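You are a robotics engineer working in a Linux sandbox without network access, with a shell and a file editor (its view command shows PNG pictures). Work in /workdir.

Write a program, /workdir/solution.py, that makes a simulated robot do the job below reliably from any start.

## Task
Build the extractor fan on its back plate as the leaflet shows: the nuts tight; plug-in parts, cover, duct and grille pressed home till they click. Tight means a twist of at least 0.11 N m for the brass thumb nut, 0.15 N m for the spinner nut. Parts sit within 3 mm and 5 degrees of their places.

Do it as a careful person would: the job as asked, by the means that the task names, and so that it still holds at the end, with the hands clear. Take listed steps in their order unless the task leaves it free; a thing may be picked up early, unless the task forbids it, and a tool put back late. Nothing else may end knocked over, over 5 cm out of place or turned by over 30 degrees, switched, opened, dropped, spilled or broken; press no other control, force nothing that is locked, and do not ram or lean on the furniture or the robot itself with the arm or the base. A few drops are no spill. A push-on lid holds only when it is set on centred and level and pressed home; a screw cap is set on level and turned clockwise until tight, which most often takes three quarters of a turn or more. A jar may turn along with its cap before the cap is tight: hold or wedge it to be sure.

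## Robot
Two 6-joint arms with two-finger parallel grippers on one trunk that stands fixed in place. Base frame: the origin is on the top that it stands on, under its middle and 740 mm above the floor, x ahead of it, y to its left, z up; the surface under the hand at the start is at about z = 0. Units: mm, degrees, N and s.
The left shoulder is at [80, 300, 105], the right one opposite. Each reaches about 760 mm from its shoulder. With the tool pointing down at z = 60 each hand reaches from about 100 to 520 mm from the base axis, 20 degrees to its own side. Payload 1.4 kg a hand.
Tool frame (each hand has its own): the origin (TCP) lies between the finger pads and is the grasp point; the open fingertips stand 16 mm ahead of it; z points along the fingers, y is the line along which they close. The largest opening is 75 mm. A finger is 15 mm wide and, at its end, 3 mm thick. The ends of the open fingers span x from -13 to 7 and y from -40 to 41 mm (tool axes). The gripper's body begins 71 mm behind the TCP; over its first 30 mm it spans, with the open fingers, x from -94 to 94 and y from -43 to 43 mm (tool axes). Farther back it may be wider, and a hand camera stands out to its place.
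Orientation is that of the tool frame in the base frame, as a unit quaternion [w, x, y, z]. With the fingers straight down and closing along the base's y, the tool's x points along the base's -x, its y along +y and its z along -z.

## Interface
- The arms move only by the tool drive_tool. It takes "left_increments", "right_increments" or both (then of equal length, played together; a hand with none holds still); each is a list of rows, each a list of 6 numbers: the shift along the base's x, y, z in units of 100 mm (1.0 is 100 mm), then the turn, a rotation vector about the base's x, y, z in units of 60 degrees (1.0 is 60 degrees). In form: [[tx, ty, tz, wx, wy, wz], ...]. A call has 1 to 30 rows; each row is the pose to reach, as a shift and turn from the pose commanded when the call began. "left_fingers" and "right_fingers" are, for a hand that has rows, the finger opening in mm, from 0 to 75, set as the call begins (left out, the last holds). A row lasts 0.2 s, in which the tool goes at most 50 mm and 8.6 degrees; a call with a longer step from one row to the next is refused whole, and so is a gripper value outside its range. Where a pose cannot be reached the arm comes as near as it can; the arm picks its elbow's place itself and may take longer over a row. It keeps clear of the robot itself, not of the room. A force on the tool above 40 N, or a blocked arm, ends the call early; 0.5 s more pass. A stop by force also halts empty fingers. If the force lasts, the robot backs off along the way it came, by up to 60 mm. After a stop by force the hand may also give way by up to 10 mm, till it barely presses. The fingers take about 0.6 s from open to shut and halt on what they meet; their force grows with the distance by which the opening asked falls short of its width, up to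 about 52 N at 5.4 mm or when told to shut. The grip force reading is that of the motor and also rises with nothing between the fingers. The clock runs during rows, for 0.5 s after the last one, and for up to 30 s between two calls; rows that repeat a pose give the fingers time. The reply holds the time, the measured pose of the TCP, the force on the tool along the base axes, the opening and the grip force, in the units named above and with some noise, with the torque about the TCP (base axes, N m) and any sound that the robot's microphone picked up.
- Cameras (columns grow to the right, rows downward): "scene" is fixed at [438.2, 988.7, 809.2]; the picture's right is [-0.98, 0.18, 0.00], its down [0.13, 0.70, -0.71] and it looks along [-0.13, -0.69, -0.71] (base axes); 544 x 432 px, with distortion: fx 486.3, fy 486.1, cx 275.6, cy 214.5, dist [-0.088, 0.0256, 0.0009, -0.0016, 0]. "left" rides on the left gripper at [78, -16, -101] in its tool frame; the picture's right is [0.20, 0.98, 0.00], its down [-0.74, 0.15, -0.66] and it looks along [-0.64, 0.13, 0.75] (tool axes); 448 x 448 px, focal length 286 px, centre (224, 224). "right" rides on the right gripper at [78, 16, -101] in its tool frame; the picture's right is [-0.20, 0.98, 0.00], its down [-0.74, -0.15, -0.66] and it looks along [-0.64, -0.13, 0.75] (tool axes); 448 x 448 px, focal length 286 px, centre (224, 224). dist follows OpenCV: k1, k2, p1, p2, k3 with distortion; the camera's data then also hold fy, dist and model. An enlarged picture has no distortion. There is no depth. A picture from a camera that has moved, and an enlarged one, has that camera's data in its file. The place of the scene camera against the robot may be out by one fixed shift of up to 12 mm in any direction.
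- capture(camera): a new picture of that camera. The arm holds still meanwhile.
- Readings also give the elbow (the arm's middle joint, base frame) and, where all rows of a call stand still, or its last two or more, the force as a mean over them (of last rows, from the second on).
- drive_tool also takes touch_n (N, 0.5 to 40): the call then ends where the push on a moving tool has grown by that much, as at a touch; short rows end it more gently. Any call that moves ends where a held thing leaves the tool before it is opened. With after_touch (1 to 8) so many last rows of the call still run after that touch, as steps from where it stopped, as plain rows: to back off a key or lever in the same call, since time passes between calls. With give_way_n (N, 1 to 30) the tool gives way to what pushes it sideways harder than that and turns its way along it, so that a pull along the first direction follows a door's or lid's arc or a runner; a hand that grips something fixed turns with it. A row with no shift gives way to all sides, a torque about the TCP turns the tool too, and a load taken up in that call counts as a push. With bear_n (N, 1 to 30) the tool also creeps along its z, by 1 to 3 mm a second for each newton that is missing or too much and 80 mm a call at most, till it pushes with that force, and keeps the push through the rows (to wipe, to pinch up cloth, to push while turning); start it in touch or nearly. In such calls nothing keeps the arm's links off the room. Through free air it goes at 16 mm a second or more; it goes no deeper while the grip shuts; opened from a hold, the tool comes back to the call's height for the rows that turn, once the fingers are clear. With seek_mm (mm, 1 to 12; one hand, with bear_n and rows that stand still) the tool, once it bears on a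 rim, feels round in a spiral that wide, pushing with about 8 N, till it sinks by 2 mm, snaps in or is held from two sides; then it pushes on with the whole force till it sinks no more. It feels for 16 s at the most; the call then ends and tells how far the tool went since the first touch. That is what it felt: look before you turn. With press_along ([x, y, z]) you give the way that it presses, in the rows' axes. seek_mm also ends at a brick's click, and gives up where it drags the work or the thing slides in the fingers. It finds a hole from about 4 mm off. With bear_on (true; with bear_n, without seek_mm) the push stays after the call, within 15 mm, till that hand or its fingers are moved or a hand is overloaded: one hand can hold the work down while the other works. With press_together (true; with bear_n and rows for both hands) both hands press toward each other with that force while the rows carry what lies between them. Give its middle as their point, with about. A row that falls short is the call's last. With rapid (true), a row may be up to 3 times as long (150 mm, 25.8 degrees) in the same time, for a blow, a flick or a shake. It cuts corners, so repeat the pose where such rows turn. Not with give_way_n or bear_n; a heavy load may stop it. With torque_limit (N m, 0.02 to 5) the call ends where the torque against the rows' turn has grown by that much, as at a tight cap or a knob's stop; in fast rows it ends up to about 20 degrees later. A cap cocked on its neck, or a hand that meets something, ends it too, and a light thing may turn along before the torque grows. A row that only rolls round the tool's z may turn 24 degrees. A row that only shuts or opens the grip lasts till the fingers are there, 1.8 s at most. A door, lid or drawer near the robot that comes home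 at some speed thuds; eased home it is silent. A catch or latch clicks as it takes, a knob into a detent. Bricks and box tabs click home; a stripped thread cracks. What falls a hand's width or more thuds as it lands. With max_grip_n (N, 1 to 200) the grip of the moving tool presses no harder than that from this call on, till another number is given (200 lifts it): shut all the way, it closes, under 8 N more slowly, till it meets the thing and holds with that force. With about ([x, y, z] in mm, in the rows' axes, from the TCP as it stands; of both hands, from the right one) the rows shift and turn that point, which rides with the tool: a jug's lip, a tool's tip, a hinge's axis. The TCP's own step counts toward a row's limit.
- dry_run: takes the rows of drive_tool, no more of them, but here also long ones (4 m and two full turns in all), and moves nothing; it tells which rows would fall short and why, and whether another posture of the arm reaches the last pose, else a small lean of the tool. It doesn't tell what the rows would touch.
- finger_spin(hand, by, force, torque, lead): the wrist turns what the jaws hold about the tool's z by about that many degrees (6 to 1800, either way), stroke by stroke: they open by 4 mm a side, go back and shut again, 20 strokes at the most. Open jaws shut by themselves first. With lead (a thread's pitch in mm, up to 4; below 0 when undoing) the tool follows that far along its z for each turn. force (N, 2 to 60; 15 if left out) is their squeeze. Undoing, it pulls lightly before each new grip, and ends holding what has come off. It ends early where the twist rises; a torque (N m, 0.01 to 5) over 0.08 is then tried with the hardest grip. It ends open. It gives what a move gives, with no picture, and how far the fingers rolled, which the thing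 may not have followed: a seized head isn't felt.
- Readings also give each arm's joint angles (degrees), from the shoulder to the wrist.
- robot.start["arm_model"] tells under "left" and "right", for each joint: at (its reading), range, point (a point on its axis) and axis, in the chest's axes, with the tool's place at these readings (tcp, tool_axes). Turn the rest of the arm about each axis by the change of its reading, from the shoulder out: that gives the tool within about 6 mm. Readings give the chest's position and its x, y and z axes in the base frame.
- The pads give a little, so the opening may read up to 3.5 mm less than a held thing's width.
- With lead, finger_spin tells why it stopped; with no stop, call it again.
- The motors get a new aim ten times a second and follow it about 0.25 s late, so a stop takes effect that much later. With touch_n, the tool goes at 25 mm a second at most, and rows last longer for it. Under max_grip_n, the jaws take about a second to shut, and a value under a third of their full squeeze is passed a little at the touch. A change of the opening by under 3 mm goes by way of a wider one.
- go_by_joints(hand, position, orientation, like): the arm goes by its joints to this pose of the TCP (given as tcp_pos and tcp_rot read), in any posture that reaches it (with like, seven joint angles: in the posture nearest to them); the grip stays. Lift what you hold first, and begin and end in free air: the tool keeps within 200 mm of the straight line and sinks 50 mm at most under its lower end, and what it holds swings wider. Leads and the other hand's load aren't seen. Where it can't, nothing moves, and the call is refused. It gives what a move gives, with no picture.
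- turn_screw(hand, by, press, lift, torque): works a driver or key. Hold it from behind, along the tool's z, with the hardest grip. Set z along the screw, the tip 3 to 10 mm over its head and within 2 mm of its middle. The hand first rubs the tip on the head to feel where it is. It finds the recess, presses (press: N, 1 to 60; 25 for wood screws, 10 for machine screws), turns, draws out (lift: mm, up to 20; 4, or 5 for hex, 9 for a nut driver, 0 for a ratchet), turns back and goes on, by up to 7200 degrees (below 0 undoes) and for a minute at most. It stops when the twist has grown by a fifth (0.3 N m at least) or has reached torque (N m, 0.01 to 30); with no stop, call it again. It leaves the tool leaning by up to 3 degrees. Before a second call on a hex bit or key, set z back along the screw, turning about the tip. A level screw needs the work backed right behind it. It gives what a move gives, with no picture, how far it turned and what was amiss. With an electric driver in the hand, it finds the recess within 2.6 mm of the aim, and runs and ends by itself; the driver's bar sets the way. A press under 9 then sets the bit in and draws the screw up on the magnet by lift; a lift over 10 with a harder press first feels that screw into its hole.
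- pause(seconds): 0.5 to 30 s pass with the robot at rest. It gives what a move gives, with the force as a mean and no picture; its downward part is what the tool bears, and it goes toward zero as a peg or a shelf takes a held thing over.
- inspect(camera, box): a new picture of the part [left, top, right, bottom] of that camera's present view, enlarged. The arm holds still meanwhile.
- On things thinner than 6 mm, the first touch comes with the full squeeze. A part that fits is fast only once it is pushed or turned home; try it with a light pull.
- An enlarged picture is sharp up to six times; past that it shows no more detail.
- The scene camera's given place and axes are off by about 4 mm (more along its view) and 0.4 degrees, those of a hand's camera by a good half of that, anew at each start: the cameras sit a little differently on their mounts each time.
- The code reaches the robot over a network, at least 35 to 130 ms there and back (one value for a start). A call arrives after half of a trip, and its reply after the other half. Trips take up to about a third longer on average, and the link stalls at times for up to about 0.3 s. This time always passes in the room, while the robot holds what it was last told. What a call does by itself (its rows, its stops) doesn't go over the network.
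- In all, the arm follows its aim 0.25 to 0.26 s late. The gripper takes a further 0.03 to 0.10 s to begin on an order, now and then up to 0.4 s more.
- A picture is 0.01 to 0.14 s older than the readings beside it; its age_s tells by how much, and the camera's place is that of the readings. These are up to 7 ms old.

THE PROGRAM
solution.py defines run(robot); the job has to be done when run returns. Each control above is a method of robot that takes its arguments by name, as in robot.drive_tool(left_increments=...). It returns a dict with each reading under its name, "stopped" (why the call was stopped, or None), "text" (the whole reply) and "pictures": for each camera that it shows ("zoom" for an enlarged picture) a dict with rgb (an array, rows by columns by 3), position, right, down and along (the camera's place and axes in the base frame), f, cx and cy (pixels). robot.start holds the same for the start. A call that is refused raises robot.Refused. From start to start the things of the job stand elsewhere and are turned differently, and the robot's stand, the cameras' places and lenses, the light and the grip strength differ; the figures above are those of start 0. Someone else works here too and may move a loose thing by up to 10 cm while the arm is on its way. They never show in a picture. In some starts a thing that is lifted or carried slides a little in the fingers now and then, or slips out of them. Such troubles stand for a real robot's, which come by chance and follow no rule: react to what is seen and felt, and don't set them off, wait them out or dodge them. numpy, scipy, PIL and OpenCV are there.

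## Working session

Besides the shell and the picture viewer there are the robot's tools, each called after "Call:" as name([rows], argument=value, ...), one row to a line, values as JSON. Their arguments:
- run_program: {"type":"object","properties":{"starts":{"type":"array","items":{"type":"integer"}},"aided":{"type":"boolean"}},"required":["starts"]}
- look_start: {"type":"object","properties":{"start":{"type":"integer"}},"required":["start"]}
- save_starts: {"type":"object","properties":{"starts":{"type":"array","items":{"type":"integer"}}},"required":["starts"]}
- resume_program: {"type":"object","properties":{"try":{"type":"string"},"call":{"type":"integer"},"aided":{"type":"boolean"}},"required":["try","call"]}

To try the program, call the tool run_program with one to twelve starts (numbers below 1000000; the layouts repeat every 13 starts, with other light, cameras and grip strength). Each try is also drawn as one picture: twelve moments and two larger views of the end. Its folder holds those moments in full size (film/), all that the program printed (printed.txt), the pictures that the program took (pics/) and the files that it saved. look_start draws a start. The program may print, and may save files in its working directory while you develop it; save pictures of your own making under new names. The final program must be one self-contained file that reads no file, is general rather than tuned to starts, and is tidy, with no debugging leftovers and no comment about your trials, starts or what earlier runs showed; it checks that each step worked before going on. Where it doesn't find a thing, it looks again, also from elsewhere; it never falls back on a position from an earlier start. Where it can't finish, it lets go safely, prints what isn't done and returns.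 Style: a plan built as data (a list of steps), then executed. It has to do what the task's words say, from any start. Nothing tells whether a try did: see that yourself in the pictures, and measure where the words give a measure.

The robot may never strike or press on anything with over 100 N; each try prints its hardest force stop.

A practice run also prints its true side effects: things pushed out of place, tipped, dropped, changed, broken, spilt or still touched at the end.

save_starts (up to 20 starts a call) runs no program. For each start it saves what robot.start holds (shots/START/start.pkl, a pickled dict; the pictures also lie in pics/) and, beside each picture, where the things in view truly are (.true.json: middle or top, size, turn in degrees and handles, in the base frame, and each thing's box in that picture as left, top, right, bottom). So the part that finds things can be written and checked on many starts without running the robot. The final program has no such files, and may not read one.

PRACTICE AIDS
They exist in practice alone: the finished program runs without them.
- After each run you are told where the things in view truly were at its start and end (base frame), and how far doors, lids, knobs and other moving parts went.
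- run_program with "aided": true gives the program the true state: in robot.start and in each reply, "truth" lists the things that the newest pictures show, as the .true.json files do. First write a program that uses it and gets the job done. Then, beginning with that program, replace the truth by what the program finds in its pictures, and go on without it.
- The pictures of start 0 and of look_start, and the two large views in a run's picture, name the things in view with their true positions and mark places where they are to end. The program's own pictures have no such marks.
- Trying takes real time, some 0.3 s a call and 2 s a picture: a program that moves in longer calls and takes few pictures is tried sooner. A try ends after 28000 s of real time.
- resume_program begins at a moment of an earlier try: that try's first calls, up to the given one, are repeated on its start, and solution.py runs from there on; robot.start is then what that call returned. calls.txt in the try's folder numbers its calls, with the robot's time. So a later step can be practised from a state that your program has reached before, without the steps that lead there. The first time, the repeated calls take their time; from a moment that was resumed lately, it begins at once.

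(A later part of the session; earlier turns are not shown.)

Call:
run_program(starts=[0,1,4,9,5], aided=true)

```text
start 0: the program ran to its end; ended at 3156 s after 2788 calls; force stops 0; side effects: none; picture: runs/034_start0/film.png
truly, at the start (base frame, mm): motor grommet middle [252.0, 352.0, 5.0], turned 73.0 degrees; motor grommet middle [400.0, 339.0, 5.0], turned 39.0 degrees; motor grommet middle [610.0, 436.0, 5.0], turned 153.0 degrees; fan motor middle [245.0, 52.0, 39.0], turned 40.0 degrees; impeller middle [316.0, -96.0, 15.0], turned -38.0 degrees; brass thumb nut middle [526.0, 67.0, 11.0], turned 112.0 degrees; brass thumb nut middle [150.0, 112.0, 11.0], turned 102.0 degrees; brass thumb nut middle [346.0, 296.0, 11.0], turned 115.0 degrees; spinner nut middle [192.0, -131.0, 10.0], turned 129.0 degrees; motor capacitor middle [82.0, 89.0, 16.0], turned 66.0 degrees; timer module middle [209.0, 194.0, 15.0], turned -62.0 degrees; damp sensor middle [187.0, -57.0, 13.0], turned 21.0 degrees; wiring cover middle [306.0, -297.0, 21.0], turned -86.0 degrees; fan duct middle [641.0, 231.0, 46.0], turned -76.0 degrees; fan grille middle [456.0, 463.0, 12.0], turned -57.0 degrees; fan leaflet middle [657.0, -66.0, 133.0], turned -135.0 degrees
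truly, at the end (base frame, mm): fan motor middle [413.0, 167.0, 59.0], turned 105.0 degrees; impeller middle [316.0, -96.0, 15.0], turned -38.0 degrees; brass thumb nut middle [526.0, 67.0, 11.0], turned 112.0 degrees; brass thumb nut middle [198.0, 58.0, 11.0], turned 104.0 degrees; brass thumb nut middle [455.0, 139.0, 42.0], turned 45.0 degrees; spinner nut middle [192.0, -131.0, 10.0], turned 129.0 degrees; motor capacitor middle [82.0, 89.0, 16.0], turned 66.0 degrees; damp sensor middle [187.0, -57.0, 13.0], turned 21.0 degrees; wiring cover middle [306.0, -297.0, 21.0], turned -86.0 degrees; fan duct middle [641.0, 231.0, 46.0], turned -76.0 degrees; fan grille middle [456.0, 463.0, 12.0], turned -57.0 degrees
fitted: grommet
fitted: grommet
fitted: grommet
fitted: motor
thumb nut: the thumb nut has left the fingers
thumb nut: the thumb nut does not go in
thumb nut: the thumb nut does not go in
thumb nut: the thumb nut does not go in
thumb nut: the thumb nut does not go in
thumb nut: the thumb nut does not go in
thumb nut: the thumb nut does not go in
thumb nut: the thumb nut does not go in
thumb nut: the thumb nut does not go in
thumb nut: the thumb nut does not go in
Stopped: the thumb nut cannot be fitted. Not done: thumb nut, thumb nut, thumb nut, damp sensor, timer, capacitor, cover, impeller, spinner nut, duct, grille.

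start 1: the program ran to its end; ended at 1475 s after 578 calls; force stops 0; side effects: none; picture: runs/034_start1/film.png
truly, at the start (base frame, mm): motor grommet middle [504.0, 351.0, 5.0], turned -62.0 degrees; motor grommet middle [194.0, 237.0, 5.0], turned -144.0 degrees; fan motor middle [295.0, 32.0, 39.0], turned 56.0 degrees; impeller middle [449.0, 61.0, 15.0], turned -153.0 degrees; brass thumb nut middle [140.0, 279.0, 11.0], turned 92.0 degrees; brass thumb nut middle [373.0, 493.0, 11.0], turned 84.0 degrees; brass thumb nut middle [388.0, 434.0, 11.0], turned -151.0 degrees; spinner nut middle [160.0, 39.0, 10.0], turned -143.0 degrees; motor capacitor middle [485.0, -124.0, 16.0], turned 84.0 degrees; timer module middle [346.0, 135.0, 15.0], turned -75.0 degrees; damp sensor middle [158.0, -53.0, 13.0], turned 153.0 degrees; wiring cover middle [651.0, -29.0, 21.0], turned 16.0 degrees; fan duct middle [460.0, 530.0, 46.0], turned -90.0 degrees; fan grille middle [178.0, 555.0, 12.0], turned 131.0 degrees; fan leaflet middle [718.0, 271.0, 133.0], turned -92.0 degrees
truly, at the end (base frame, mm): motor grommet middle [358.0, 282.0, 23.0], turned 127.0 degrees; motor grommet middle [357.0, 358.0, 23.0], turned 143.0 degrees; fan motor middle [375.0, 310.0, 59.0], turned 150.0 degrees; impeller middle [449.0, 61.0, 15.0], turned -153.0 degrees; brass thumb nut middle [140.0, 279.0, 11.0], turned 92.0 degrees; brass thumb nut middle [424.0, 320.0, 42.0], turned 26.0 degrees; brass thumb nut middle [358.0, 358.0, 42.0], turned 133.0 degrees; spinner nut middle [160.0, 39.0, 10.0], turned -143.0 degrees; motor capacitor middle [485.0, -124.0, 16.0], turned 84.0 degrees; timer module middle [346.0, 135.0, 15.0], turned -75.0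 degrees; damp sensor middle [158.0, -53.0, 13.0], turned 153.0 degrees; wiring cover middle [651.0, -29.0, 21.0], turned 16.0 degrees; fan duct middle [201.0, 142.0, 46.0], turned 114.0 degrees; fan grille middle [178.0, 555.0, 12.0], turned 131.0 degrees
fitted: grommet
fitted: grommet
grommet: no grommet is to be seen
grommet: the fingers have missed the grommet
fitted: grommet
fitted: motor
fitted: thumb nut
thumb nut: the thumb nut has left the fingers
thumb nut: no hand can grip the thumb nut
thumb nut: no hand can grip the thumb nut
thumb nut: no hand can grip the thumb nut
thumb nut: no hand can grip the thumb nut
thumb nut: no hand can grip the thumb nut
thumb nut: no hand can grip the thumb nut
thumb nut: no hand can grip the thumb nut
thumb nut: no hand can grip the thumb nut
thumb nut: no hand can grip the thumb nut
Stopped: the thumb nut cannot be fitted. Not done: thumb nut, thumb nut, damp sensor, timer, capacitor, cover, impeller, spinner nut, duct, grille.

start 4: the program ran to its end; ended at 3459 s after 2768 calls; force stops 0; side effects: none; picture: runs/034_start4/film.png
truly, at the start (base frame, mm): motor grommet middle [271.0, 340.0, 5.0], turned 106.0 degrees; motor grommet middle [439.0, 341.0, 5.0], turned 10.0 degrees; motor grommet middle [379.0, 416.0, 5.0], turned 18.0 degrees; fan motor middle [120.0, -8.0, 39.0], turned 154.0 degrees; impeller middle [459.0, -1.0, 15.0], turned 180.0 degrees; brass thumb nut middle [278.0, -38.0, 11.0], turned 77.0 degrees; brass thumb nut middle [280.0, -176.0, 11.0], turned 101.0 degrees; brass thumb nut middle [101.0, 134.0, 11.0], turned -10.0 degrees; spinner nut middle [345.0, -160.0, 10.0], turned 105.0 degrees; motor capacitor middle [280.0, 68.0, 16.0], turned 81.0 degrees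; timer module middle [517.0, 86.0, 15.0], turned -21.0 degrees; damp sensor middle [633.0, -142.0, 13.0], turned -95.0 degrees; wiring cover middle [452.0, -134.0, 21.0], turned -93.0 degrees; fan duct middle [488.0, 490.0, 46.0], turned -9.0 degrees; fan grille middle [219.0, 571.0, 12.0], turned 62.0 degrees; fan leaflet middle [711.0, 186.0, 133.0], turned -89.0 degrees
truly, at the end (base frame, mm): fan motor middle [391.0, 220.0, 59.0], turned -90.0 degrees; impeller middle [459.0, -1.0, 15.0], turned 180.0 degrees; brass thumb nut middle [199.0, -17.0, 11.0], turned 43.0 degrees; brass thumb nut middle [280.0, -176.0, 11.0], turned 101.0 degrees; brass thumb nut middle [424.0, 220.0, 42.0], turned -36.0 degrees; spinner nut middle [345.0, -160.0, 10.0], turned 105.0 degrees; motor capacitor middle [280.0, 68.0, 16.0], turned 81.0 degrees; timer module middle [517.0, 86.0, 15.0], turned -21.0 degrees; damp sensor middle [633.0, -142.0, 13.0], turned -95.0 degrees; wiring cover middle [452.0, -134.0, 21.0], turned -93.0 degrees; fan duct middle [488.0, 490.0, 46.0], turned -9.0 degrees; fan grille middle [219.0, 571.0, 12.0], turned 62.0 degrees
fitted: grommet
fitted: grommet
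fitted: grommet
fitted: motor
thumb nut: the thumb nut has left the fingers
thumb nut: the thumb nut does not go in
thumb nut: the thumb nut does not go in
thumb nut: the thumb nut does not go in
thumb nut: the thumb nut does not go in
thumb nut: the thumb nut does not go in
thumb nut: the thumb nut does not go in
thumb nut: the thumb nut does not go in
thumb nut: the thumb nut does not go in
thumb nut: the thumb nut does not go in
Stopped: the thumb nut cannot be fitted. Not done: thumb nut, thumb nut, thumb nut, damp sensor, timer, capacitor, cover, impeller, spinner nut, duct, grille.

start 9: the program ran to its end; ended at 3080 s after 2602 calls; force stops 0; side effects: none; picture: runs/034_start9/film.png
truly, at the start (base frame, mm): motor grommet middle [422.0, 301.0, 5.0], turned 180.0 degrees; motor grommet middle [533.0, 183.0, 5.0], turned 163.0 degrees; motor grommet middle [173.0, -4.0, 5.0], turned -51.0 degrees; fan motor middle [347.0, 349.0, 39.0], turned 109.0 degrees; impeller middle [363.0, -139.0, 15.0], turned 71.0 degrees; brass thumb nut middle [307.0, 178.0, 11.0], turned -27.0 degrees; brass thumb nut middle [397.0, 250.0, 11.0], turned 116.0 degrees; brass thumb nut middle [217.0, -10.0, 11.0], turned -74.0 degrees; spinner nut middle [292.0, 231.0, 10.0], turned 161.0 degrees; motor capacitor middle [110.0, 120.0, 16.0], turned 104.0 degrees; timer module middle [290.0, -18.0, 15.0], turned -90.0 degrees; damp sensor middle [220.0, 163.0, 13.0], turned 15.0 degrees; wiring cover middle [140.0, -120.0, 21.0], turned -67.0 degrees; fan duct middle [712.0, 193.0, 46.0], turned -47.0 degrees; fan grille middle [492.0, 429.0, 12.0], turned -28.0 degrees; fan leaflet middle [620.0, -186.0, 133.0], turned -137.0 degrees
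truly, at the end (base frame, mm): fan motor middle [427.0, 109.0, 59.0], turned -15.0 degrees; impeller middle [363.0, -139.0, 15.0], turned 71.0 degrees; brass thumb nut middle [200.0, 80.0, 11.0], turned -33.0 degrees; brass thumb nut middle [455.0, 68.0, 42.0], turned 44.0 degrees; brass thumb nut middle [202.0, -2.0, 11.0], turned -88.0 degrees; spinner nut middle [292.0, 231.0, 10.0], turned 161.0 degrees; motor capacitor middle [110.0, 120.0, 16.0], turned 104.0 degrees; timer module middle [290.0, -18.0, 15.0], turned -90.0 degrees; damp sensor middle [220.0, 163.0, 13.0], turned 15.0 degrees; wiring cover middle [140.0, -120.0, 21.0], turned -67.0 degrees; fan duct middle [712.0, 193.0, 46.0], turned -47.0 degrees; fan grille middle [492.0, 429.0, 12.0], turned -28.0 degrees; fan leaflet middle [620.0, -186.0, 133.0], turned -137.0 degrees
fitted: grommet
fitted: grommet
fitted: grommet
fitted: motor
thumb nut: the thumb nut has left the fingers
thumb nut: the thumb nut does not go in
thumb nut: the thumb nut does not go in
thumb nut: the thumb nut does not go in
thumb nut: the thumb nut does not go in
thumb nut: the thumb nut is not where it was
thumb nut: the thumb nut does not go in
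thumb nut: the thumb nut does not go in
thumb nut: the thumb nut does not go in
thumb nut: the thumb nut does not go in
Stopped: the thumb nut cannot be fitted. Not done: thumb nut, thumb nut, thumb nut, damp sensor, timer, capacitor, cover, impeller, spinner nut, duct, grille.

start 5: the program ran to its end; ended at 3433 s after 2883 calls; force stops 0; side effects: none; picture: runs/034_start5/film.png
truly, at the start (base frame, mm): motor grommet middle [189.0, 42.0, 5.0], turned 41.0 degrees; motor grommet middle [207.0, 285.0, 5.0], turned 48.0 degrees; motor grommet middle [240.0, 136.0, 5.0], turned -29.0 degrees; fan motor middle [310.0, -127.0, 39.0], turned 47.0 degrees; impeller middle [468.0, -141.0, 15.0], turned -76.0 degrees; brass thumb nut middle [122.0, -52.0, 11.0], turned 3.0 degrees; brass thumb nut middle [536.0, 159.0, 11.0], turned -56.0 degrees; brass thumb nut middle [177.0, -49.0, 11.0], turned -22.0 degrees; spinner nut middle [104.0, 73.0, 10.0], turned 154.0 degrees; motor capacitor middle [274.0, -216.0, 16.0], turned -171.0 degrees; timer module middle [253.0, -6.0, 15.0], turned 46.0 degrees; damp sensor middle [479.0, -294.0, 13.0], turned -10.0 degrees; wiring cover middle [653.0, -79.0, 21.0], turned 99.0 degrees; fan duct middle [467.0, 339.0, 46.0], turned 44.0 degrees; fan grille middle [258.0, 439.0, 12.0], turned 7.0 degrees; fan leaflet middle [714.0, 187.0, 133.0], turned -88.0 degrees
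truly, at the end (base frame, mm): motor grommet middle [358.0, 158.0, 23.0], turned 47.0 degrees; motor grommet middle [357.0, 82.0, 23.0], turned 97.0 degrees; fan motor middle [374.0, 130.0, 59.0], turned 30.0 degrees; impeller middle [468.0, -141.0, 15.0], turned -76.0 degrees; brass thumb nut middle [424.0, 120.0, 42.0], turned 35.0 degrees; brass thumb nut middle [201.0, -83.0, 11.0], turned -88.0 degrees; brass thumb nut middle [202.0, 77.0, 11.0], turned 17.0 degrees; spinner nut middle [104.0, 73.0, 10.0], turned 154.0 degrees; motor capacitor middle [274.0, -216.0, 16.0], turned -171.0 degrees; timer module middle [253.0, -6.0, 15.0], turned 46.0 degrees; damp sensor middle [479.0, -294.0, 13.0], turned -10.0 degrees; wiring cover middle [653.0, -79.0, 21.0], turned 99.0 degrees; fan duct middle [467.0, 339.0, 46.0], turned 44.0 degrees; fan grille middle [258.0, 439.0, 12.0], turned 7.0 degrees
fitted: grommet
grommet: the grommet does not go in
fitted: grommet
fitted: grommet
fitted: motor
thumb nut: the thumb nut has left the fingers
thumb nut: the thumb nut does not go in
thumb nut: the thumb nut does not go in
thumb nut: the thumb nut does not go in
thumb nut: the thumb nut does not go in
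thumb nut: the thumb nut does not go in
thumb nut: the thumb nut does not go in
thumb nut: the thumb nut does not go in
thumb nut: the thumb nut does not go in
thumb nut: the thumb nut does not go in
Stopped: the thumb nut cannot be fitted. Not done: thumb nut, thumb nut, thumb nut, damp sensor, timer, capacitor, cover, impeller, spinner nut, duct, grille.
```

```bash
cd /workdir; grep -v "    look" runs/034_start4/log.txt | head -150 | cut -c1-230
```

```text
  177     notice pic 1 + impeller(458,-3|0.79) timer(520,87|0.74) thumb nut(279,-39|0.59) thumb nut(102,132|0.56) motor(126,1|0.50) -
  177     notice pic 2 + spinner nut(346,-162|0.89) cover(454,-136|0.65) thumb nut(281,-178|0.64) damp sensor(637,-145|0.57) capacitor(282,67|0.32) -
  177     notice pic 3 + grommet(271,338|0.91) grommet(378,414|0.74) -
  177     notice pic 6 + duct(491,486|0.67) grommet(441,337|0.62) -
  177     notice pic 17 + grille(219,571|0.61) -
  227 SURVEY 21 looks 11 sightings; plate [380.4 219. ] -89.9 leaflet (array([711.2, 183.8]), np.float64(-88.6)) capa(280,68|0.70) cove(454,-136|0.65) damp(637,-141|0.78) duct(490,488|0.86) gril(220,575|0.79) grom(271,338|0.91) gr
  227 STEP 0 grommet
  231   pick left grommet [271. 338.] tilt -8 skew 0
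  244    loose grommet m 0.84 120 moved [ 0.7  2.4  0.4  0.  -0.1  0.2] d001
  256     trim 9 pulses, off [ 0.7 -0.1  1.9  0.3 -0.6 -0.1]
  262    held w 14.6 m 0.85 off [-1.1  0.4 -0.4  0.1 -1.4  0. ] d002
  266    sight m 0.87 830 jump [ 0.   0.6 -2.2] held 0.71 rel [-0.5 -0.5 40.8] lean [-0.8  0. ] yaw -0.3 d003
  268    sight m 0.88 792 jump [-0.1 -0.1  0.2] held 0.64 rel [-2.1 -0.6 28.5] lean [0.6 0.2] yaw -0.4 d004
  278     trim 9 pulses, off [ 0.3 -0.1  3.2  0.   0.1  0. ]
  278    sight m 0.88 776 jump [-0.1 -0.1 -0.2] held 0.66 rel [ 0.4  0.2 28.4] lean [0. 0.] yaw -0.4 d005
  278     trim 0 pulses, off [0.4 0.  3.4 0.  0.  0. ]
  282    push to 17 3 N -> rel [-0.6  0.2 11.1] F [3.8, -0.4, 1.3] clicks 0 w 14.6
  284    push to 0.0 3 N -> rel [-0.5 -0.2 -0.9] F [2.3, 0.0, 7.6] clicks 0 w 14.6
  291    sight m 0.90 779 jump [ 0.1 -0.5  0.4] d006
  291    fitted? grommet m 0.80 175 off [ 0.  -0.7 -0.2  0.3  0.   0.1] sd [0.3 0.2 0.4 0.4 0.4 3. ]
  291 STEP 1 grommet
  291   pick left grommet [439. 342.] tilt 0 skew 0
  296    loose grommet m 0.82 128 moved [-1.4 -1.7 -1.4  0.  -0.1  0.2] d007
  302     trim 3 pulses, off [ 1.2  0.1  2.2  0.  -0.5  0.2]
  308    held w 15.1 m 0.80 off [ 0.5  0.3  1.4  0.1 -0.2  0.2] d008
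  314    WATCH m 0.34 best 0.35 moved [0. 0. 0. 0. 0. 0.] d009
  314    sight m 0.89 738 jump [-0.4  0.6 -1.3] held 0.34 rel [ 0.8 -1.6 35.8] lean [-0.2  0.3] yaw 0.7 d010
  317    WATCH m 0.22 best 0.35 moved [0. 0. 0. 0. 0. 0.] d011
  317    sight m 0.89 686 jump [-0.3  0.   0.3] held 0.22 rel [ 0.1 -0.4 29.7] lean [0.2 0.1] yaw 0.7 d012
  324     trim 6 pulses, off [ 0.4 -0.4  2.7 -0.1 -0.6  0. ]
  324    WATCH m 0.25 best 0.34 moved [0. 0. 0. 0. 0. 0.] d013
  324    sight m 0.90 689 jump [ 0.3 -0.1 -0.1] held 0.25 rel [ 0.3  0.  27.8] lean [-0.3 -0.5] yaw 0.7 d014
  330     trim 5 pulses, off [ 0.6 -0.2  2.7  0.  -0.7  0. ]
  334    push to 17 3 N -> rel [ 0.  -0.6 13.1] F [-0.9, 0.0, 2.9] clicks 0 w 15.1
  336    push to 0.0 3 N -> rel [ 1.1 -0.7 -0.7] F [0.1, -0.7, 8.1] clicks 0 w 15.1
  342    sight m 0.93 665 jump [-0.4 -0.3  0.2] d015
  342    fitted? grommet m 0.78 171 off [ 0.4 -0.3  0.   0.1 -0.2  0. ] sd [0.3 0.1 0.5 0.4 0.5 3. ]
  342 STEP 2 grommet
  342   pick left grommet [378. 414.] tilt 0 skew 0
  347    loose grommet m 0.72 128 moved [ 0.4  2.6 -0.3  0.  -0.1  0. ] d016
  352     trim 2 pulses, off [ 1.2  0.1  2.8  0.2 -0.2 -0.1]
  359    held w 14.2 m 0.78 off [-1.5  0.4  0.7  0.  -0.3 -0.1] d017
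  367    WATCH m 0.26 best 0.73 moved [ 0.  -0.1  0.8  0.  -0.7  0. ] d018
  367    sight m 0.91 890 jump [-0.3  0.9 -1.3] held 0.26 rel [-0.5  0.5 34.8] lean [-0.3  0.6] yaw -0.3 d019
  369    sight m 0.92 837 jump [0.1 0.5 0.1] held 0.66 rel [ 0.   0.8 29.1] lean [-0.4 -0.1] yaw -0.1 d020
  374     trim 4 pulses, off [ 0.4 -0.1  3.2 -0.7 -0.6 -0.1]
  374    sight m 0.92 854 jump [-0.7 -1.6 -0.3] held 0.64 rel [ 1.2 -1.4 28.4] lean [0.8 0.5] yaw 0.1 d021
  378     trim 4 pulses, off [ 0.6  0.   3.5 -0.5 -0.7  0.1]
  382    push to 17 3 N -> rel [ 1.1 -0.1 12.9] F [1.4, 0.8, 1.6] clicks 0 w 14.1
  385    push to 0.0 3 N -> rel [ 1.2 -0.8 -1.3] F [1.0, -0.2, 7.6] clicks 0 w 14.1
  391    sight m 0.94 841 jump [0.1 0.6 0.6] d022
  391    fitted? grommet m 0.82 170 off [-0.3 -0.3  0.1  0.   0.2  0.1] sd [0.2 0.1 0.5 0.4 0.4 3. ]
  391 STEP 3 motor
  391   pick left motor [124.  -1.] tilt 0 skew 0
  401    loose motor m 0.70 624 moved [ 1.   2.  -2.1  0.  -0.1  0. ] d023
  401     notice pic 56 + damp sensor(407,-279|0.33) -
  408     trim 2 pulses, off [-0.5 -0.4  2.4  0.2 -0.1  0.1]
  414    held w 41.3 m 0.66 off [-0.9  0.4 -0.2 -0.1 -0.5  0.2] d024
  422    sight m 0.96 835 jump [-0.9  0.7 -1.2] held 0.68 rel [-0.4  0.9 31.2] lean [-0.1  0.2] yaw -0.3 d025
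  425    sight m 0.96 784 jump [ 0.  -0.1  0.1] held 0.68 rel [ 0.5  0.8 18.8] lean [-0.2 -0.1] yaw -0.2 d026
  434     trim 8 pulses, off [ 0.7 -0.1  2.4  0.2 -0.8 -0.1]
  434    sight m 0.97 770 jump [ 0.  -0.9 -0.2] held 0.68 rel [-0.2 -1.1 17.6] lean [0.6 0.5] yaw 0.1 d027
  443     trim 9 pulses, off [ 0.5 -0.1  2.5  0.  -0.7  0. ]
  447    push to 7 3 N -> rel [ 0.2 -1.1 -0.1] F [0.3, -0.7, 0.2] clicks 0 w 41.3
  449    push to 0.0 3 N -> rel [ 0.  -1.6 -1. ] F [1.2, -0.3, 6.5] clicks 0 w 41.3
  455    sight m 0.92 934 jump [-0.1  0.6  0. ] d028
  455    fitted? motor m 0.68 857 off [-0.5  0.8 -0.8  0.4  0.1  0. ] sd [0.  0.1 0.1 0.1 0.1 0.1]
  455 STEP 4 thumb nut
  455   pick left thumb nut [102. 133.] tilt -15 skew 0
  462    loose thumb nut m 0.90 133 moved [-1.6  0.8  1.5 -0.1 -0.1 -0.1] d029
  474     trim 9 pulses, off [ 0.3 -1.3  2.8 -0.4 -0.5 -0.2]
  481    held w 15.3 m 0.72 off [-0.3  0.2  0.2  0.1 -0.6  0.3] d030
  486    sight m 0.94 583 jump [ 0.6  0.5 -1.7] held 0.65 rel [-0.5 -0.1 28.5] lean [-0.6  0.4] yaw 0.6 d031
  489    sight m 0.92 567 jump [-0.2  0.3 -0.1] held 0.70 rel [-0.8  0.  16.2] lean [-0.1  0. ] yaw 0.6 d032
  494     trim 5 pulses, off [ 0.9 -0.3  4.6  0.2 -0.5  0. ]
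  494    sight m 0.93 553 jump [-0.1 -0.5  0.3] held 0.69 rel [ 1.  -0.3 16.3] lean [-0.6  0.1] yaw 0.7 d033
  499     trim 4 pulses, off [ 0.5 -0.2  4.1  0.3 -0.4 -0.1]
  502    push to 6 3 N -> rel [-1.1  1.1  6.4] F [4.7, -0.9, 7.0] clicks 0 w 15.3
  508     stroke {'max_grip_n': 24.58823529411765} z 65.5 q6 -112 w 15.3 g 22.8 Mz 0.06 [([424.0, 220.0, 48.0], -96.0, 0)]
  524     stroke {'max_grip_n': 24.58823529411765} z 62.8 q6 -112 w 15.3 g 20.1 Mz 0.09 [([424.0, 220.0, 47.0], 38.0, 0)]
  539     stroke {'max_grip_n': 24.58823529411765} z 62.5 q6 -112 w 15.6 g 20.6 Mz 0.1 [([424.0, 220.0, 46.0], 173.0, 0)]
  555     stroke {'max_grip_n': 24.58823529411765} z 61.6 q6 -112 w 15.4 g 21.2 Mz 0.06 [([424.0, 220.0, 46.0], -52.0, 0)]
  570     stroke {'max_grip_n': 24.58823529411765} z 60.8 q6 -112 w 15.1 g 21.0 Mz 0.08 [([424.0, 220.0, 45.0], 83.0, 0)]
  586     stroke {'max_grip_n': 24.58823529411765} z 60.2 q6 -112 w 15.4 g 21.4 Mz 0.05 [([424.0, 220.0, 44.0], -143.0, 0)]
  601     stroke {'max_grip_n': 24.58823529411765} z 59.6 q6 -112 w 15.4 g 20.4 Mz 0.06 [([424.0, 220.0, 44.0], -8.0, 0)]
  617     stroke {'max_grip_n': 24.58823529411765} z 58.5 q6 -112 w 15.4 g 21.0 Mz 0.07 [([424.0, 220.0, 43.0], 127.0, 0)]
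  632     stroke {'max_grip_n': 24.58823529411765} z 57.3 q6 -112 w 15.3 g 20.2 Mz 0.07 [([424.0, 220.0, 43.0], -98.0, 0)]
  648     stroke {'max_grip_n': 24.58823529411765} z 56.9 q6 -112 w 15.3 g 22.2 Mz 0.09 [([424.0, 220.0, 42.0], 37.0, 0)]
  660     stroke {'max_grip_n': 24.58823529411765} z 57.3 q6 -15 w 15.3 g 22.5 Mz 0.31 [([424.0, 220.0, 42.0], 0.0, 0)]
  669       reply left w 16.0 [423.7 215.3  57.7] F [-1.5, 0.1, 0.5] | stopped in row 15 (left hand): the torque grew by the amount asked; the commanded pose is now the measured one | ['stopped in row 15 (left hand): the torque gr
  669     stroke {'max_grip_n': 200, 'torque_limit': 0.22} z 57.7 q6 104 w 16.0 g 56.5 Mz -0.09 [([424.0, 220.0, 42.0], -10.0, 0)]
  680     stroke {'max_grip_n': 200, 'torque_limit': 0.22} z 58.0 q6 60 w 15.1 g 57.6 Mz 0.27 [([424.0, 220.0, 42.0], -20.0, 0)]
  691     stroke {'max_grip_n': 24.58823529411765} z 57.1 q6 -67 w 15.7 g 24.6 Mz 0.07 [([424.0, 220.0, 42.0], -20.0, 0)]
  702       reply left w 14.6 [423.7 217.3  58.5] F [-0.2, 0.7, 0.4] | stopped in row 14 (left hand): the torque grew by the amount asked; the commanded pose is now the measured one | ['stopped in row 14 (left hand): the torque gr
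  702     stroke {'max_grip_n': 200, 'torque_limit': 0.22} z 58.5 q6 103 w 14.6 g 56.8 Mz 0.02 [([424.0, 220.0, 42.0], -21.0, 0)]
  714     stroke {'max_grip_n': 200, 'torque_limit': 0.22} z 59.1 q6 58 w 15.7 g 57.1 Mz 0.31 [([424.0, 220.0, 42.0], -31.0, 0)]
  726     stroke {'max_grip_n': 24.58823529411765} z 57.6 q6 -66 w 16.2 g 26.9 Mz 0.22 [([424.0, 220.0, 42.0], -31.0, 0)]
  733       reply left w 15.6 [424.6 215.8  58.6] F [-0.1, 0.6, 0.2] | stopped in row 8 (left hand): the torque grew by the amount asked; the commanded pose is now the measured one | ['stopped in row 8 (left hand): the torque grew
  733     stroke {'max_grip_n': 200, 'torque_limit': 0.22} z 58.6 q6 114 w 15.6 g 57.2 Mz 0.06 [([424.0, 220.0, 42.0], -31.0, 0)]
  746     stroke {'max_grip_n': 200, 'torque_limit': 0.22} z 58.9 q6 71 w 15.8 g 56.4 Mz 0.59 [([424.0, 220.0, 42.0], -34.0, 0)]
  757     stroke {'max_grip_n': 24.58823529411765} z 57.5 q6 -66 w 16.0 g 24.9 Mz 0.2 [([424.0, 220.0, 42.0], -34.0, 0)]
  765       reply left w 15.9 [424.3 216.   58.8] F [0.2, -0.3, 0.0] | stopped in row 8 (left hand): the torque grew by the amount asked; the commanded pose is now the measured one | ['stopped in row 8 (left hand): the torque grew
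  765     stroke {'max_grip_n': 200, 'torque_limit': 0.22} z 58.8 q6 114 w 15.9 g 56.7 Mz 0.08 [([424.0, 220.0, 42.0], -34.0, 0)]
  776     stroke {'max_grip_n': 200, 'torque_limit': 0.22} z 59.0 q6 71 w 15.5 g 56.5 Mz 0.65 [([424.0, 220.0, 42.0], -36.0, 0)]
  787     stroke {'max_grip_n': 24.58823529411765} z 57.1 q6 -66 w 16.1 g 25.1 Mz 0.26 [([424.0, 220.0, 42.0], -36.0, 0)]
  795       reply left w 15.6 [424.4 216.1  58.7] F [-0.6, -0.8, -0.2] | stopped in row 8 (left hand): the torque grew by the amount asked; the commanded pose is now the measured one | ['stopped in row 8 (left hand): the torque gr
  795     stroke {'max_grip_n': 200, 'torque_limit': 0.22} z 58.7 q6 113 w 15.6 g 56.9 Mz 0.09 [([424.0, 220.0, 42.0], -36.0, 0)]
  806     stroke {'max_grip_n': 200, 'torque_limit': 0.22} z 58.8 q6 71 w 15.4 g 56.9 Mz 0.67 [([424.0, 220.0, 42.0], -38.0, 0)]
  816       reply left w 0.0 [429.7 209.9  60.2] F [4.1, -0.3, 1.2] | stopped in row 30 (left hand): the held thing left the tool; the commanded pose is now the measured one | ['stopped in row 30 (left hand): the held thing left t
  816     stroke {'max_grip_n': 24.58823529411765} z 60.2 q6 -53 w 0.0 g 44.1 Mz -0.04 [([424.0, 220.0, 42.0], -38.0, 0)]
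  818 TROUBLE Trouble('the thumb nut has left the fingers') ['install', 'screw', 'stroke']
  818 STEP 4 thumb nut
  818   pick left thumb nut [276. -36.] tilt -15 skew 0
  824    loose thumb nut m 0.75 134 moved [ 1.6 -1.2 -1.1 -0.1 -0.1 -0.2] d034
  833     trim 5 pulses, off [ 0.  -0.9  2.2 -0.2  0.3  0. ]
  840    held w 15.5 m 0.68 off [ 0.2  0.2  1.2 -0.4 -0.4  0.2] d035
  845    sight m 0.91 597 jump [ 0.5  0.2 -1.3] held 0.81 rel [-1.3  0.8 23.3] lean [ 0.2 -0.2] yaw -0.1 d036
  848    sight m 0.91 593 jump [ 0.   0.3 -0.6] held 0.76 rel [-1.2  0.8 22.7] lean [ 0.2 -0.2] yaw -0.1 d037
  863     trim 14 pulses, off [-1.1 -0.7 10.6  0.  -0.7  0. ]
  863    sight m 0.91 583 jump [-0.2 -0.4 -0.1] held 0.81 rel [-0.9  0.5 22.6] lean [-0.4  0.5] yaw -0.1 d038
  878     trim 14 pulses, off [-0.4  0.3 10.7 -0.2 -0.6  0. ]
  882    push to 6 3 N -> rel [-0.4  0.3 21.1] F [0.6, 0.2, 16.6] clicks 0 w 15.5
  885    sight m 0.90 587 jump [0.1 0.3 0.1] held 0.75 rel [-0.6  0.1 22.6] lean [-0.6  0.7] yaw -0.2 d039
  887     trim 1 pulses, off [ 0.5 -0.1 10.7 -0.1 -0.6  0. ]
  887    sight m 0.90 592 jump [0.2 0.3 0. ] held 0.75 rel [-0.6  0.1 22.7] lean [-0.4  0.4] yaw -0.1 d040
  902     trim 14 pulses, off [ 0.6 -1.1 10.6 -0.1 -1.   0. ]
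  906    push to 6 3 N -> rel [-0.3 -0.1 21.2] F [0.2, -1.1, 16.2] clicks 0 w 15.5
  909    sight m 0.91 587 jump [ 0.3 -0.2 -0.1] held 0.78 rel [-0.2 -0.2 22.7] lean [-0.4  0.4] yaw -0.1 d041
  924     trim 14 pulses, off [-0.8 -0.5 10.6 -0.1 -0.7  0. ]
  924    sight m 0.92 581 jump [-0.5 -0.2  0. ] held 0.76 rel [ 0.1 -0.5 22.6] lean [-0.4  0.6] yaw -0.1 d042
  939     trim 14 pulses, off [ 0.1 -0.4 10.5 -0.3 -0.8  0. ]
  943    push to 6 3 N -> rel [-0.1 -1.3 21.3] F [0.8, -0.3, 16.0] clicks 0 w 15.5
  946    sight m 0.92 576 jump [-0.2 -0.2  0.1] held 0.74 rel [ 0.5 -0.9 22.6] lean [-0.4  0.6] yaw -0.1 d043
  961     trim 14 pulses, off [ 1.3 -0.6 10.3 -0.2 -0.8 -0.1]
  961    sight m 0.93 563 jump [ 0.  -0.9 -0.3] held 0.74 rel [ 0.6 -1.1 22.6] lean [-0.5  0.7] yaw -0.1 d044
  976     trim 14 pulses, off [ 1.6  0.4 10.5 -0.2 -1.1  0. ]
  980    push to 6 3 N -> rel [ 0.8 -1.3 21.3] F [0.3, 0.0, 14.9] clicks 0 w 15.5
  984    sight m 0.90 576 jump [0.3 1.3 0.1] held 0.75 rel [ 0.8 -1.5 22.6] lean [-0.7  0.8] yaw -0.1 d045
  999     trim 14 pulses, off [ 2.  -1.4 10.6 -0.3 -1.2 -0.2]
  999    sight m 0.92 571 jump [0.1 0.  0. ] held 0.72 rel [ 1.1 -1.7 22.6] lean [-0.6  1.1] yaw -0.1 d046
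 1014     trim 14 pulses, off [ 2.3 -1.  10.9 -0.4 -1.4  0. ]
 1018    push to 6 3 N -> rel [ 0.4 -2.4 21.1] F [-0.1, 0.0, 14.3] clicks 0 w 15.5
 1021    sight m 0.93 560 jump [-0.4 -0.5 -0.1] held 0.72 rel [ 1.5 -1.9 22.5] lean [-0.8  1.2] yaw -0.2 d047
 1036     trim 14 pulses, off [ 4.6 -0.5 10.4 -0.5 -1.6  0.1]
 1036    sight m 0.91 565 jump [ 0.3  0.1 -0.1] held 0.74 rel [ 1.6 -2.1 22.5] lean [-0.9  1.4] yaw -0.2 d048
 1051     trim 14 pulses, off [ 4.3 -1.3 10.8 -0.4 -2.1 -0.2]
 1056    push to 6 3 N -> rel [ 1.5 -2.2 21.1] F [-0.3, -0.1, 15.0] clicks 0 w 15.5
 1059    sight m 0.91 580 jump [0.3 0.3 0.3] held 0.73 rel [ 1.8 -2.4 22.6] lean [-0.5  0.6] yaw -0.2 d049
 1074     trim 14 pulses, off [ 1.8 -0.6 10.5 -0.4 -1.4  0. ]
 1074    sight m 0.92 562 jump [ 0.2 -0.1 -0.1] held 0.73 rel [ 2.1 -2.7 22.5] lean [-0.7  1.2] yaw -0.2 d050
```

```bash
cd /workdir; grep -h END runs/034*/log.txt; for s in 0 1 4 5 9; do d=runs/034_start$s; echo $s $(stat -c %y $d/S_src.py | cut -c12-19) $(for f in survey s00 s01 s02 s03 s04; do stat -c %y $d/$f.state 2>/dev/null| cut -c12-19; done) end $(stat -c %y $d/log.txt | cut -c12-19); grep -E "SURVEY|STEP [1-4] " $d/log.txt | cut -c1-12 | head -5| tr '\n' ' '; echo; done; nproc; uptime; du -sh runs/034*; ls runs/034_start4 runs/034_start4/pics | head -40
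```

```text
 3156 END cpu 167 2407 calls 383 pics
 1475 END cpu 262 417 calls 163 pics
 3459 END cpu 176 2381 calls 389 pics
 3433 END cpu 171 2466 calls 419 pics
 3080 END cpu 158 2233 calls 371 pics
0 21:45:18 21:49:58 21:51:38 21:53:30 21:54:42 21:56:08 end 23:36:40
  185 SURVEY   238 STEP 1   301 STEP 2   345 STEP 3   391 STEP 4 
1 21:45:21 21:52:57 21:54:22 21:55:56 22:08:52 22:10:00 22:14:14 end 22:20:08
  321 SURVEY   375 STEP 1   426 STEP 2   655 STEP 2   897 STEP 2 
4 21:45:18 21:50:42 21:52:31 21:53:55 21:55:15 21:57:12 end 23:42:45
  227 SURVEY   291 STEP 1   342 STEP 2   391 STEP 3   455 STEP 4 
5 21:45:20 21:49:45 21:51:11 21:58:06 21:59:38 22:01:12 end 23:43:08
  181 SURVEY   231 STEP 1   380 STEP 1   432 STEP 2   480 STEP 3 
9 21:45:43 21:49:49 21:51:07 21:52:36 21:56:26 21:58:19 end 23:24:16
  173 SURVEY   223 STEP 1   275 STEP 2   406 STEP 3   464 STEP 4 
2
 23:45:43 up  6:12,  0 users,  load average: 0.06, 0.03, 0.05
103M	runs/034_start0
64M	runs/034_start1
109M	runs/034_start4
112M	runs/034_start5
106M	runs/034_start9
runs/034_start4:
S_src.py
calls.txt
d
film
film.png
lags.txt
log.txt
pics
printed.txt
pulses.txt
s00.state
s01.state
s02.state
s03.state
solution.py
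survey.state

runs/034_start4/pics:
000_left.json
000_left.png
000_right.json
000_right.png
000_scene.json
000_scene.png
009_right.json
009_right.png
011_right.json
011_right.png
015_left.json
015_left.png
021_left.json
021_left.png
024_left.json
024_left.png
030_right.json
030_right.png
033_right.json
033_right.png
037_right.json
```

```bash
cd /workdir; for s in 0 1 5 9; do echo == $s; grep -E "stroke|TROUBLE" runs/034_start$s/log.txt | cut -c1-150 | head -${N:-36} | sed -e "s/{'max_grip_n': 24.58823529411765}/light/" -e "s/{'max_grip_n': 200, 'torque_limit': 0.22}/PROOF/" | tail -n +9; done
```

```text
== 0
  557     stroke light z 60.3 q6 -114 w 15.0 g 25.0 Mz 0.11 [([455.0, 139.0, 43.0], -21.0, 0)]
  572     stroke light z 59.4 q6 -114 w 15.2 g 25.8 Mz 0.08 [([455.0, 139.0, 42.0], 114.0, 0)]
  584     stroke light z 60.1 q6 -14 w 13.6 g 21.2 Mz 0.17 [([455.0, 139.0, 42.0], 67.0, 0)]
  591     stroke PROOF z 60.0 q6 110 w 14.7 g 52.0 Mz -0.02 [([455.0, 139.0, 42.0], 65.0, 0)]
  605     stroke PROOF z 60.1 q6 67 w 16.0 g 52.1 Mz 0.53 [([455.0, 139.0, 42.0], 43.0, 0)]
  613     stroke light z 61.5 q6 -14 w 0.0 g 16.3 Mz -0.06 [([455.0, 139.0, 42.0], 43.0, 0)]
  615 TROUBLE Trouble('the thumb nut has left the fingers') ['install', 'screw', 'stroke']
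  883 TROUBLE Trouble('the thumb nut does not go in') ['install', 'insert']
 1164 TROUBLE Trouble('the thumb nut does not go in') ['install', 'insert']
 1425 TROUBLE Trouble('the thumb nut does not go in') ['install', 'insert']
 1710 TROUBLE Trouble('the thumb nut does not go in') ['install', 'insert']
 1990 TROUBLE Trouble('the thumb nut does not go in') ['install', 'insert']
 2271 TROUBLE Trouble('the thumb nut does not go in') ['install', 'insert']
 2557 TROUBLE Trouble('the thumb nut does not go in') ['install', 'insert']
 2846 TROUBLE Trouble('the thumb nut does not go in') ['install', 'insert']
 3135 TROUBLE Trouble('the thumb nut does not go in') ['install', 'insert']
== 1
 1166     stroke light z 59.5 q6 -114 w 15.1 g 20.5 Mz 0.09 [([424.0, 320.0, 44.0], 49.0, 0)]
 1182     stroke light z 59.1 q6 -114 w 15.1 g 21.3 Mz 0.04 [([424.0, 320.0, 43.0], -177.0, 0)]
 1197     stroke light z 59.3 q6 -114 w 15.4 g 20.5 Mz 0.05 [([424.0, 320.0, 43.0], -41.0, 0)]
 1212     stroke light z 58.0 q6 -114 w 15.1 g 20.5 Mz 0.1 [([424.0, 320.0, 42.0], 94.0, 0)]
 1224     stroke light z 58.9 q6 -16 w 15.9 g 25.6 Mz 0.17 [([424.0, 320.0, 42.0], 31.0, 0)]
 1232     stroke PROOF z 59.1 q6 108 w 15.4 g 54.0 Mz -0.01 [([424.0, 320.0, 42.0], 29.0, 0)]
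 1241     stroke PROOF z 59.0 q6 90 w 14.8 g 54.2 Mz 0.04 [([424.0, 320.0, 42.0], 26.0, 0)]
 1292     stroke light z 65.8 q6 -114 w 15.0 g 27.3 Mz 0.1 [([358.0, 358.0, 48.0], 55.0, 0)]
 1307     stroke light z 63.4 q6 -114 w 15.4 g 20.5 Mz 0.1 [([358.0, 358.0, 47.0], -169.0, 0)]
 1323     stroke light z 64.0 q6 -114 w 14.8 g 26.1 Mz 0.08 [([358.0, 358.0, 46.0], -33.0, 0)]
 1338     stroke light z 63.3 q6 -114 w 14.9 g 20.5 Mz 0.1 [([358.0, 358.0, 46.0], 103.0, 0)]
 1354     stroke light z 61.9 q6 -114 w 15.3 g 20.9 Mz 0.07 [([358.0, 358.0, 45.0], -123.0, 0)]
 1369     stroke light z 61.5 q6 -114 w 15.3 g 20.9 Mz 0.07 [([358.0, 358.0, 44.0], 13.0, 0)]
 1384     stroke light z 60.4 q6 -114 w 15.3 g 20.4 Mz 0.07 [([358.0, 358.0, 44.0], 147.0, 0)]
 1400     stroke light z 60.4 q6 -114 w 15.0 g 20.1 Mz 0.06 [([358.0, 358.0, 43.0], -78.0, 0)]
 1415     stroke light z 60.1 q6 -114 w 15.0 g 20.8 Mz 0.08 [([358.0, 358.0, 43.0], 57.0, 0)]
 1430     stroke light z 59.0 q6 -114 w 15.3 g 21.2 Mz 0.11 [([358.0, 358.0, 42.0], -168.0, 0)]
 1442     stroke light z 58.3 q6 -2 w 16.0 g 22.3 Mz 0.12 [([358.0, 358.0, 42.0], 156.0, 0)]
 1448     stroke PROOF z 59.6 q6 112 w 15.0 g 53.6 Mz 0.05 [([358.0, 358.0, 42.0], 156.0, 0)]
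 1461     stroke PROOF z 59.7 q6 67 w 15.4 g 53.7 Mz 0.3 [([358.0, 358.0, 42.0], 133.0, 0)]
 1469     stroke light z 61.9 q6 17 w 0.0 g 3.5 Mz -0.07 [([358.0, 358.0, 42.0], 133.0, 0)]
 1470 TROUBLE Trouble('the thumb nut has left the fingers') ['install', 'screw', 'stroke']
 1475 TROUBLE Trouble('no hand can grip the thumb nut') ['install', 'fetch', 'bring_near']
 1475 TROUBLE Trouble('no hand can grip the thumb nut') ['install', 'fetch', 'bring_near']
 1475 TROUBLE Trouble('no hand can grip the thumb nut') ['install', 'fetch', 'bring_near']
 1475 TROUBLE Trouble('no hand can grip the thumb nut') ['install', 'fetch', 'bring_near']
 1475 TROUBLE Trouble('no hand can grip the thumb nut') ['install', 'fetch', 'bring_near']
 1475 TROUBLE Trouble('no hand can grip the thumb nut') ['install', 'fetch', 'bring_near']
== 5
  686     stroke light z 59.7 q6 -113 w 15.3 g 21.8 Mz 0.09 [([424.0, 120.0, 43.0], 156.0, 0)]
  701     stroke light z 60.2 q6 -113 w 15.0 g 21.6 Mz 0.1 [([424.0, 120.0, 43.0], -68.0, 0)]
  717     stroke light z 59.5 q6 -114 w 15.2 g 19.6 Mz 0.09 [([424.0, 120.0, 42.0], 66.0, 0)]
  729     stroke light z 61.5 q6 -16 w 0.0 g 45.1 Mz 0.01 [([424.0, 120.0, 42.0], 33.0, 0)]
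  731 TROUBLE Trouble('the thumb nut has left the fingers') ['install', 'screw', 'stroke']
 1017 TROUBLE Trouble('the thumb nut does not go in') ['install', 'insert']
 1273 TROUBLE Trouble('the thumb nut does not go in') ['install', 'insert']
 1583 TROUBLE Trouble('the thumb nut does not go in') ['install', 'insert']
 1889 TROUBLE Trouble('the thumb nut does not go in') ['install', 'insert']
 2191 TROUBLE Trouble('the thumb nut does not go in') ['install', 'insert']
 2494 TROUBLE Trouble('the thumb nut does not go in') ['install', 'insert']
 2792 TROUBLE Trouble('the thumb nut does not go in') ['install', 'insert']
 3096 TROUBLE Trouble('the thumb nut does not go in') ['install', 'insert']
 3411 TROUBLE Trouble('the thumb nut does not go in') ['install', 'insert']
== 9
  618     stroke light z 63.4 q6 -82 w 15.9 g 20.6 Mz 0.04 [([455.0, 68.0, 44.0], 150.0, 0)]
  630     stroke light z 62.4 q6 -82 w 15.6 g 25.7 Mz 0.05 [([455.0, 68.0, 44.0], -13.0, 0)]
  642     stroke light z 61.9 q6 -82 w 15.3 g 20.7 Mz 0.05 [([455.0, 68.0, 43.0], -178.0, 0)]
  654     stroke light z 61.8 q6 -82 w 16.0 g 21.5 Mz 0.11 [([455.0, 68.0, 43.0], 17.0, 0)]
  666     stroke light z 60.6 q6 -82 w 14.7 g 24.4 Mz 0.06 [([455.0, 68.0, 42.0], -136.0, 0)]
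  678     stroke light z 60.6 q6 -82 w 15.9 g 21.0 Mz 0.09 [([455.0, 68.0, 42.0], 79.0, 0)]
  687     stroke light z 59.8 q6 35 w 15.2 g 20.9 Mz 0.07 [([455.0, 68.0, 42.0], 71.0, 0)]
  696     stroke PROOF z 62.6 q6 69 w 14.8 g 54.1 Mz -0.13 [([455.0, 68.0, 42.0], 64.0, 0)]
  708     stroke PROOF z 62.3 q6 27 w 15.6 g 54.4 Mz 0.55 [([455.0, 68.0, 42.0], 42.0, 0)]
  718     stroke light z 60.8 q6 -82 w 0.1 g 32.8 Mz -0.05 [([455.0, 68.0, 42.0], 42.0, 0)]
  720 TROUBLE Trouble('the thumb nut has left the fingers') ['install', 'screw', 'stroke']
 1001 TROUBLE Trouble('the thumb nut does not go in') ['install', 'insert']
 1300 TROUBLE Trouble('the thumb nut does not go in') ['install', 'insert']
 1601 TROUBLE Trouble('the thumb nut does not go in') ['install', 'insert']
 1880 TROUBLE Trouble('the thumb nut does not go in') ['install', 'insert']
 1902 TROUBLE Trouble('the thumb nut is not where it was') ['install', 'fetch', 'pick']
 2181 TROUBLE Trouble('the thumb nut does not go in') ['install', 'insert']
 2470 TROUBLE Trouble('the thumb nut does not go in') ['install', 'insert']
 2765 TROUBLE Trouble('the thumb nut does not go in') ['install', 'insert']
 3060 TROUBLE Trouble('the thumb nut does not go in') ['install', 'insert']
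```

```bash
cd /workdir; sed -n '/STEP 2/,/STEP 3/p' runs/034_start1/log.txt | grep -v "    look" | cut -c1-200; grep SURVEY runs/034_start1/log.txt
```

```text
  426 STEP 2 grommet
  530     notice pic 70 + grommet(547,569|0.47) -
  655 TROUBLE Trouble('no grommet is to be seen') ['install', 'fetch', 'find']
  655 STEP 2 grommet
  834   pick left duct [460. 532.] tilt 0 skew 0
  843    loose duct m 0.94 172 moved [-2.6 -0.5 -2.  -0.1  0.1  3.6] d016
  847     trim 0 pulses, off [-0.4 -0.1  1.1 -0.1  0.2  0. ]
  853    WATCH m 0.08 best 0.46 moved [0. 0. 0. 0. 0. 0.] d017
  853    held w 3.6 m 0.50 off [-1.1 -0.6  0.1  0.2 -1.   0.1] d018
  853   put_down left duct
  863    WATCH m 0.02 best 0.76 moved [-6.4  0.8  0.4  0.4  0.7  0. ] d019
  868     trim 2 pulses, off [ 4.  -1.2  6.  -0.8 -0.9 -2. ]
  876    put at [201. 140.]
  876   pick left grommet [547. 567.] tilt -24 skew 0
  882    loose grommet m 0.90 97 moved [-2.  -0.5 -0.8  0.  -0.1  1.1] d020
  888     trim 3 pulses, off [-0.3  0.1  1.5  0.2  0.1 -0.2]
  897 TROUBLE Trouble('the fingers have missed the grommet') ['install', 'fetch', 'bring_near', 'pick']
  897 STEP 2 grommet
  901     notice pic 113 + grommet(562,595|0.93) - grommet(545,567|0.00)
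  901   pick left grommet [562. 595.] tilt -31 skew 0
  906    loose grommet m 0.90 96 moved [-2.3 -3.  -0.9  0.1 -0.1  0.1] d021
  911     trim 1 pulses, off [ 0.3  0.7  2.9 -0.2 -0.5  0. ]
  917    held w 13.4 m 0.84 off [-5.9  0.1  2.2 -0.2 -0.3  0. ] d022
  922    WATCH m 0.50 best 0.91 moved [0.3 0.2 1.1 0.1 4.9 0. ] d023
  922    sight m 0.89 1048 jump [-1.2  1.3  0.3] held 0.50 rel [-1.4 -1.8 32.6] lean [5.1 2.8] yaw -0.4 d024
  925    sight m 0.88 996 jump [-0.1 -0.7 -0.2] held 0.77 rel [-0.3  1.2 29.1] lean [0.3 0.4] yaw -0.5 d025
  933     trim 8 pulses, off [ 1.  -0.4  5.  -0.2 -0.7  0.2]
  933    sight m 0.86 1013 jump [0.2 0.3 0.1] held 0.78 rel [ 0.3 -1.1 29.9] lean [-0.5  0.5] yaw -0.4 d026
  939     trim 6 pulses, off [ 1.  -0.2  5.1 -0.2 -0.7  0. ]
  943    push to 17 3 N -> rel [-2.4 -0.8 10.8] F [-0.1, 0.3, 3.2] clicks 0 w 13.4
  945    push to 0.0 3 N -> rel [-1.6  0.4  3.1] F [-0.4, -3.3, 12.8] clicks 0 w 13.4
  949    sight m 0.87 979 jump [0.1 1.1 0.3] held 0.79 rel [-3.2  1.9 27.5] lean [ 0.5 -0.3] yaw -0.7 d027
  952     trim 3 pulses, off [ 0.5 -0.4  3.   0.  -0.3 -0.1]
  952    sight m 0.87 999 jump [-0.3 -1.  -0.3] held 0.77 rel [ 0.3 -0.3 28.4] lean [-0.4  0.1] yaw -0.7 d028
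  958     trim 6 pulses, off [ 0.5 -0.4  2.8 -0.5 -0.3  0. ]
  961    push to 17 3 N -> rel [-1.5  0.2 12. ] F [2.0, -1.1, 2.6] clicks 0 w 13.4
  964    push to 0.0 3 N -> rel [-1.8 -0.1  3.3] F [1.0, -3.0, 12.6] clicks 0 w 13.4
  968    sight m 0.87 988 jump [0.  0.4 0.1] held 0.81 rel [-1.6  1.1 28.2] lean [0.5 0.1] yaw -1.0 d029
  970     trim 2 pulses, off [ 0.9 -0.2  4.3 -0.2 -0.4  0.1]
  970    sight m 0.88 1007 jump [0.2 0.1 0.3] held 0.78 rel [ 1.2 -0.1 29. ] lean [-0.3  0.4] yaw -0.9 d030
  970     trim 0 pulses, off [ 0.8 -0.3  4.  -0.2 -0.4  0. ]
  974    push to 17 3 N -> rel [-2.8 -1.1 11.7] F [1.3, 0.1, 2.4] clicks 0 w 13.4
  976    push to 0.0 3 N -> rel [-1.8 -0.2  2.9] F [-0.6, -2.4, 11.6] clicks 0 w 13.4
  982    sight m 0.88 1035 jump [-0.2 -1.2 -0.2] d031
  982    fitted? grommet m 0.74 154 off [-0.1  0.1 -0.1  0.3  0.4  0.2] sd [0.6 0.4 0.3 0.4 0.4 3. ]
  982 STEP 3 motor
  321 SURVEY 34 looks 11 sightings; plate [380.1 320. ] -89.6 leaflet (array([720.1, 272.5]), np.float64(-91.2)) capa(486,-125|0.72) cove(653,-30|0.87) damp(159,-55|0.74) duct(460,532|0.88) gril(177,556|0.91) grom(505,351|0.92) grom(195,237|0.87) impe(447,59|0.76) moto(307,26|0.56) spin(161,38|0.68) thum(140,279|0.82) thum(374,496|0.82) thum(386,434|0.80) time(347,134|0.86)
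```

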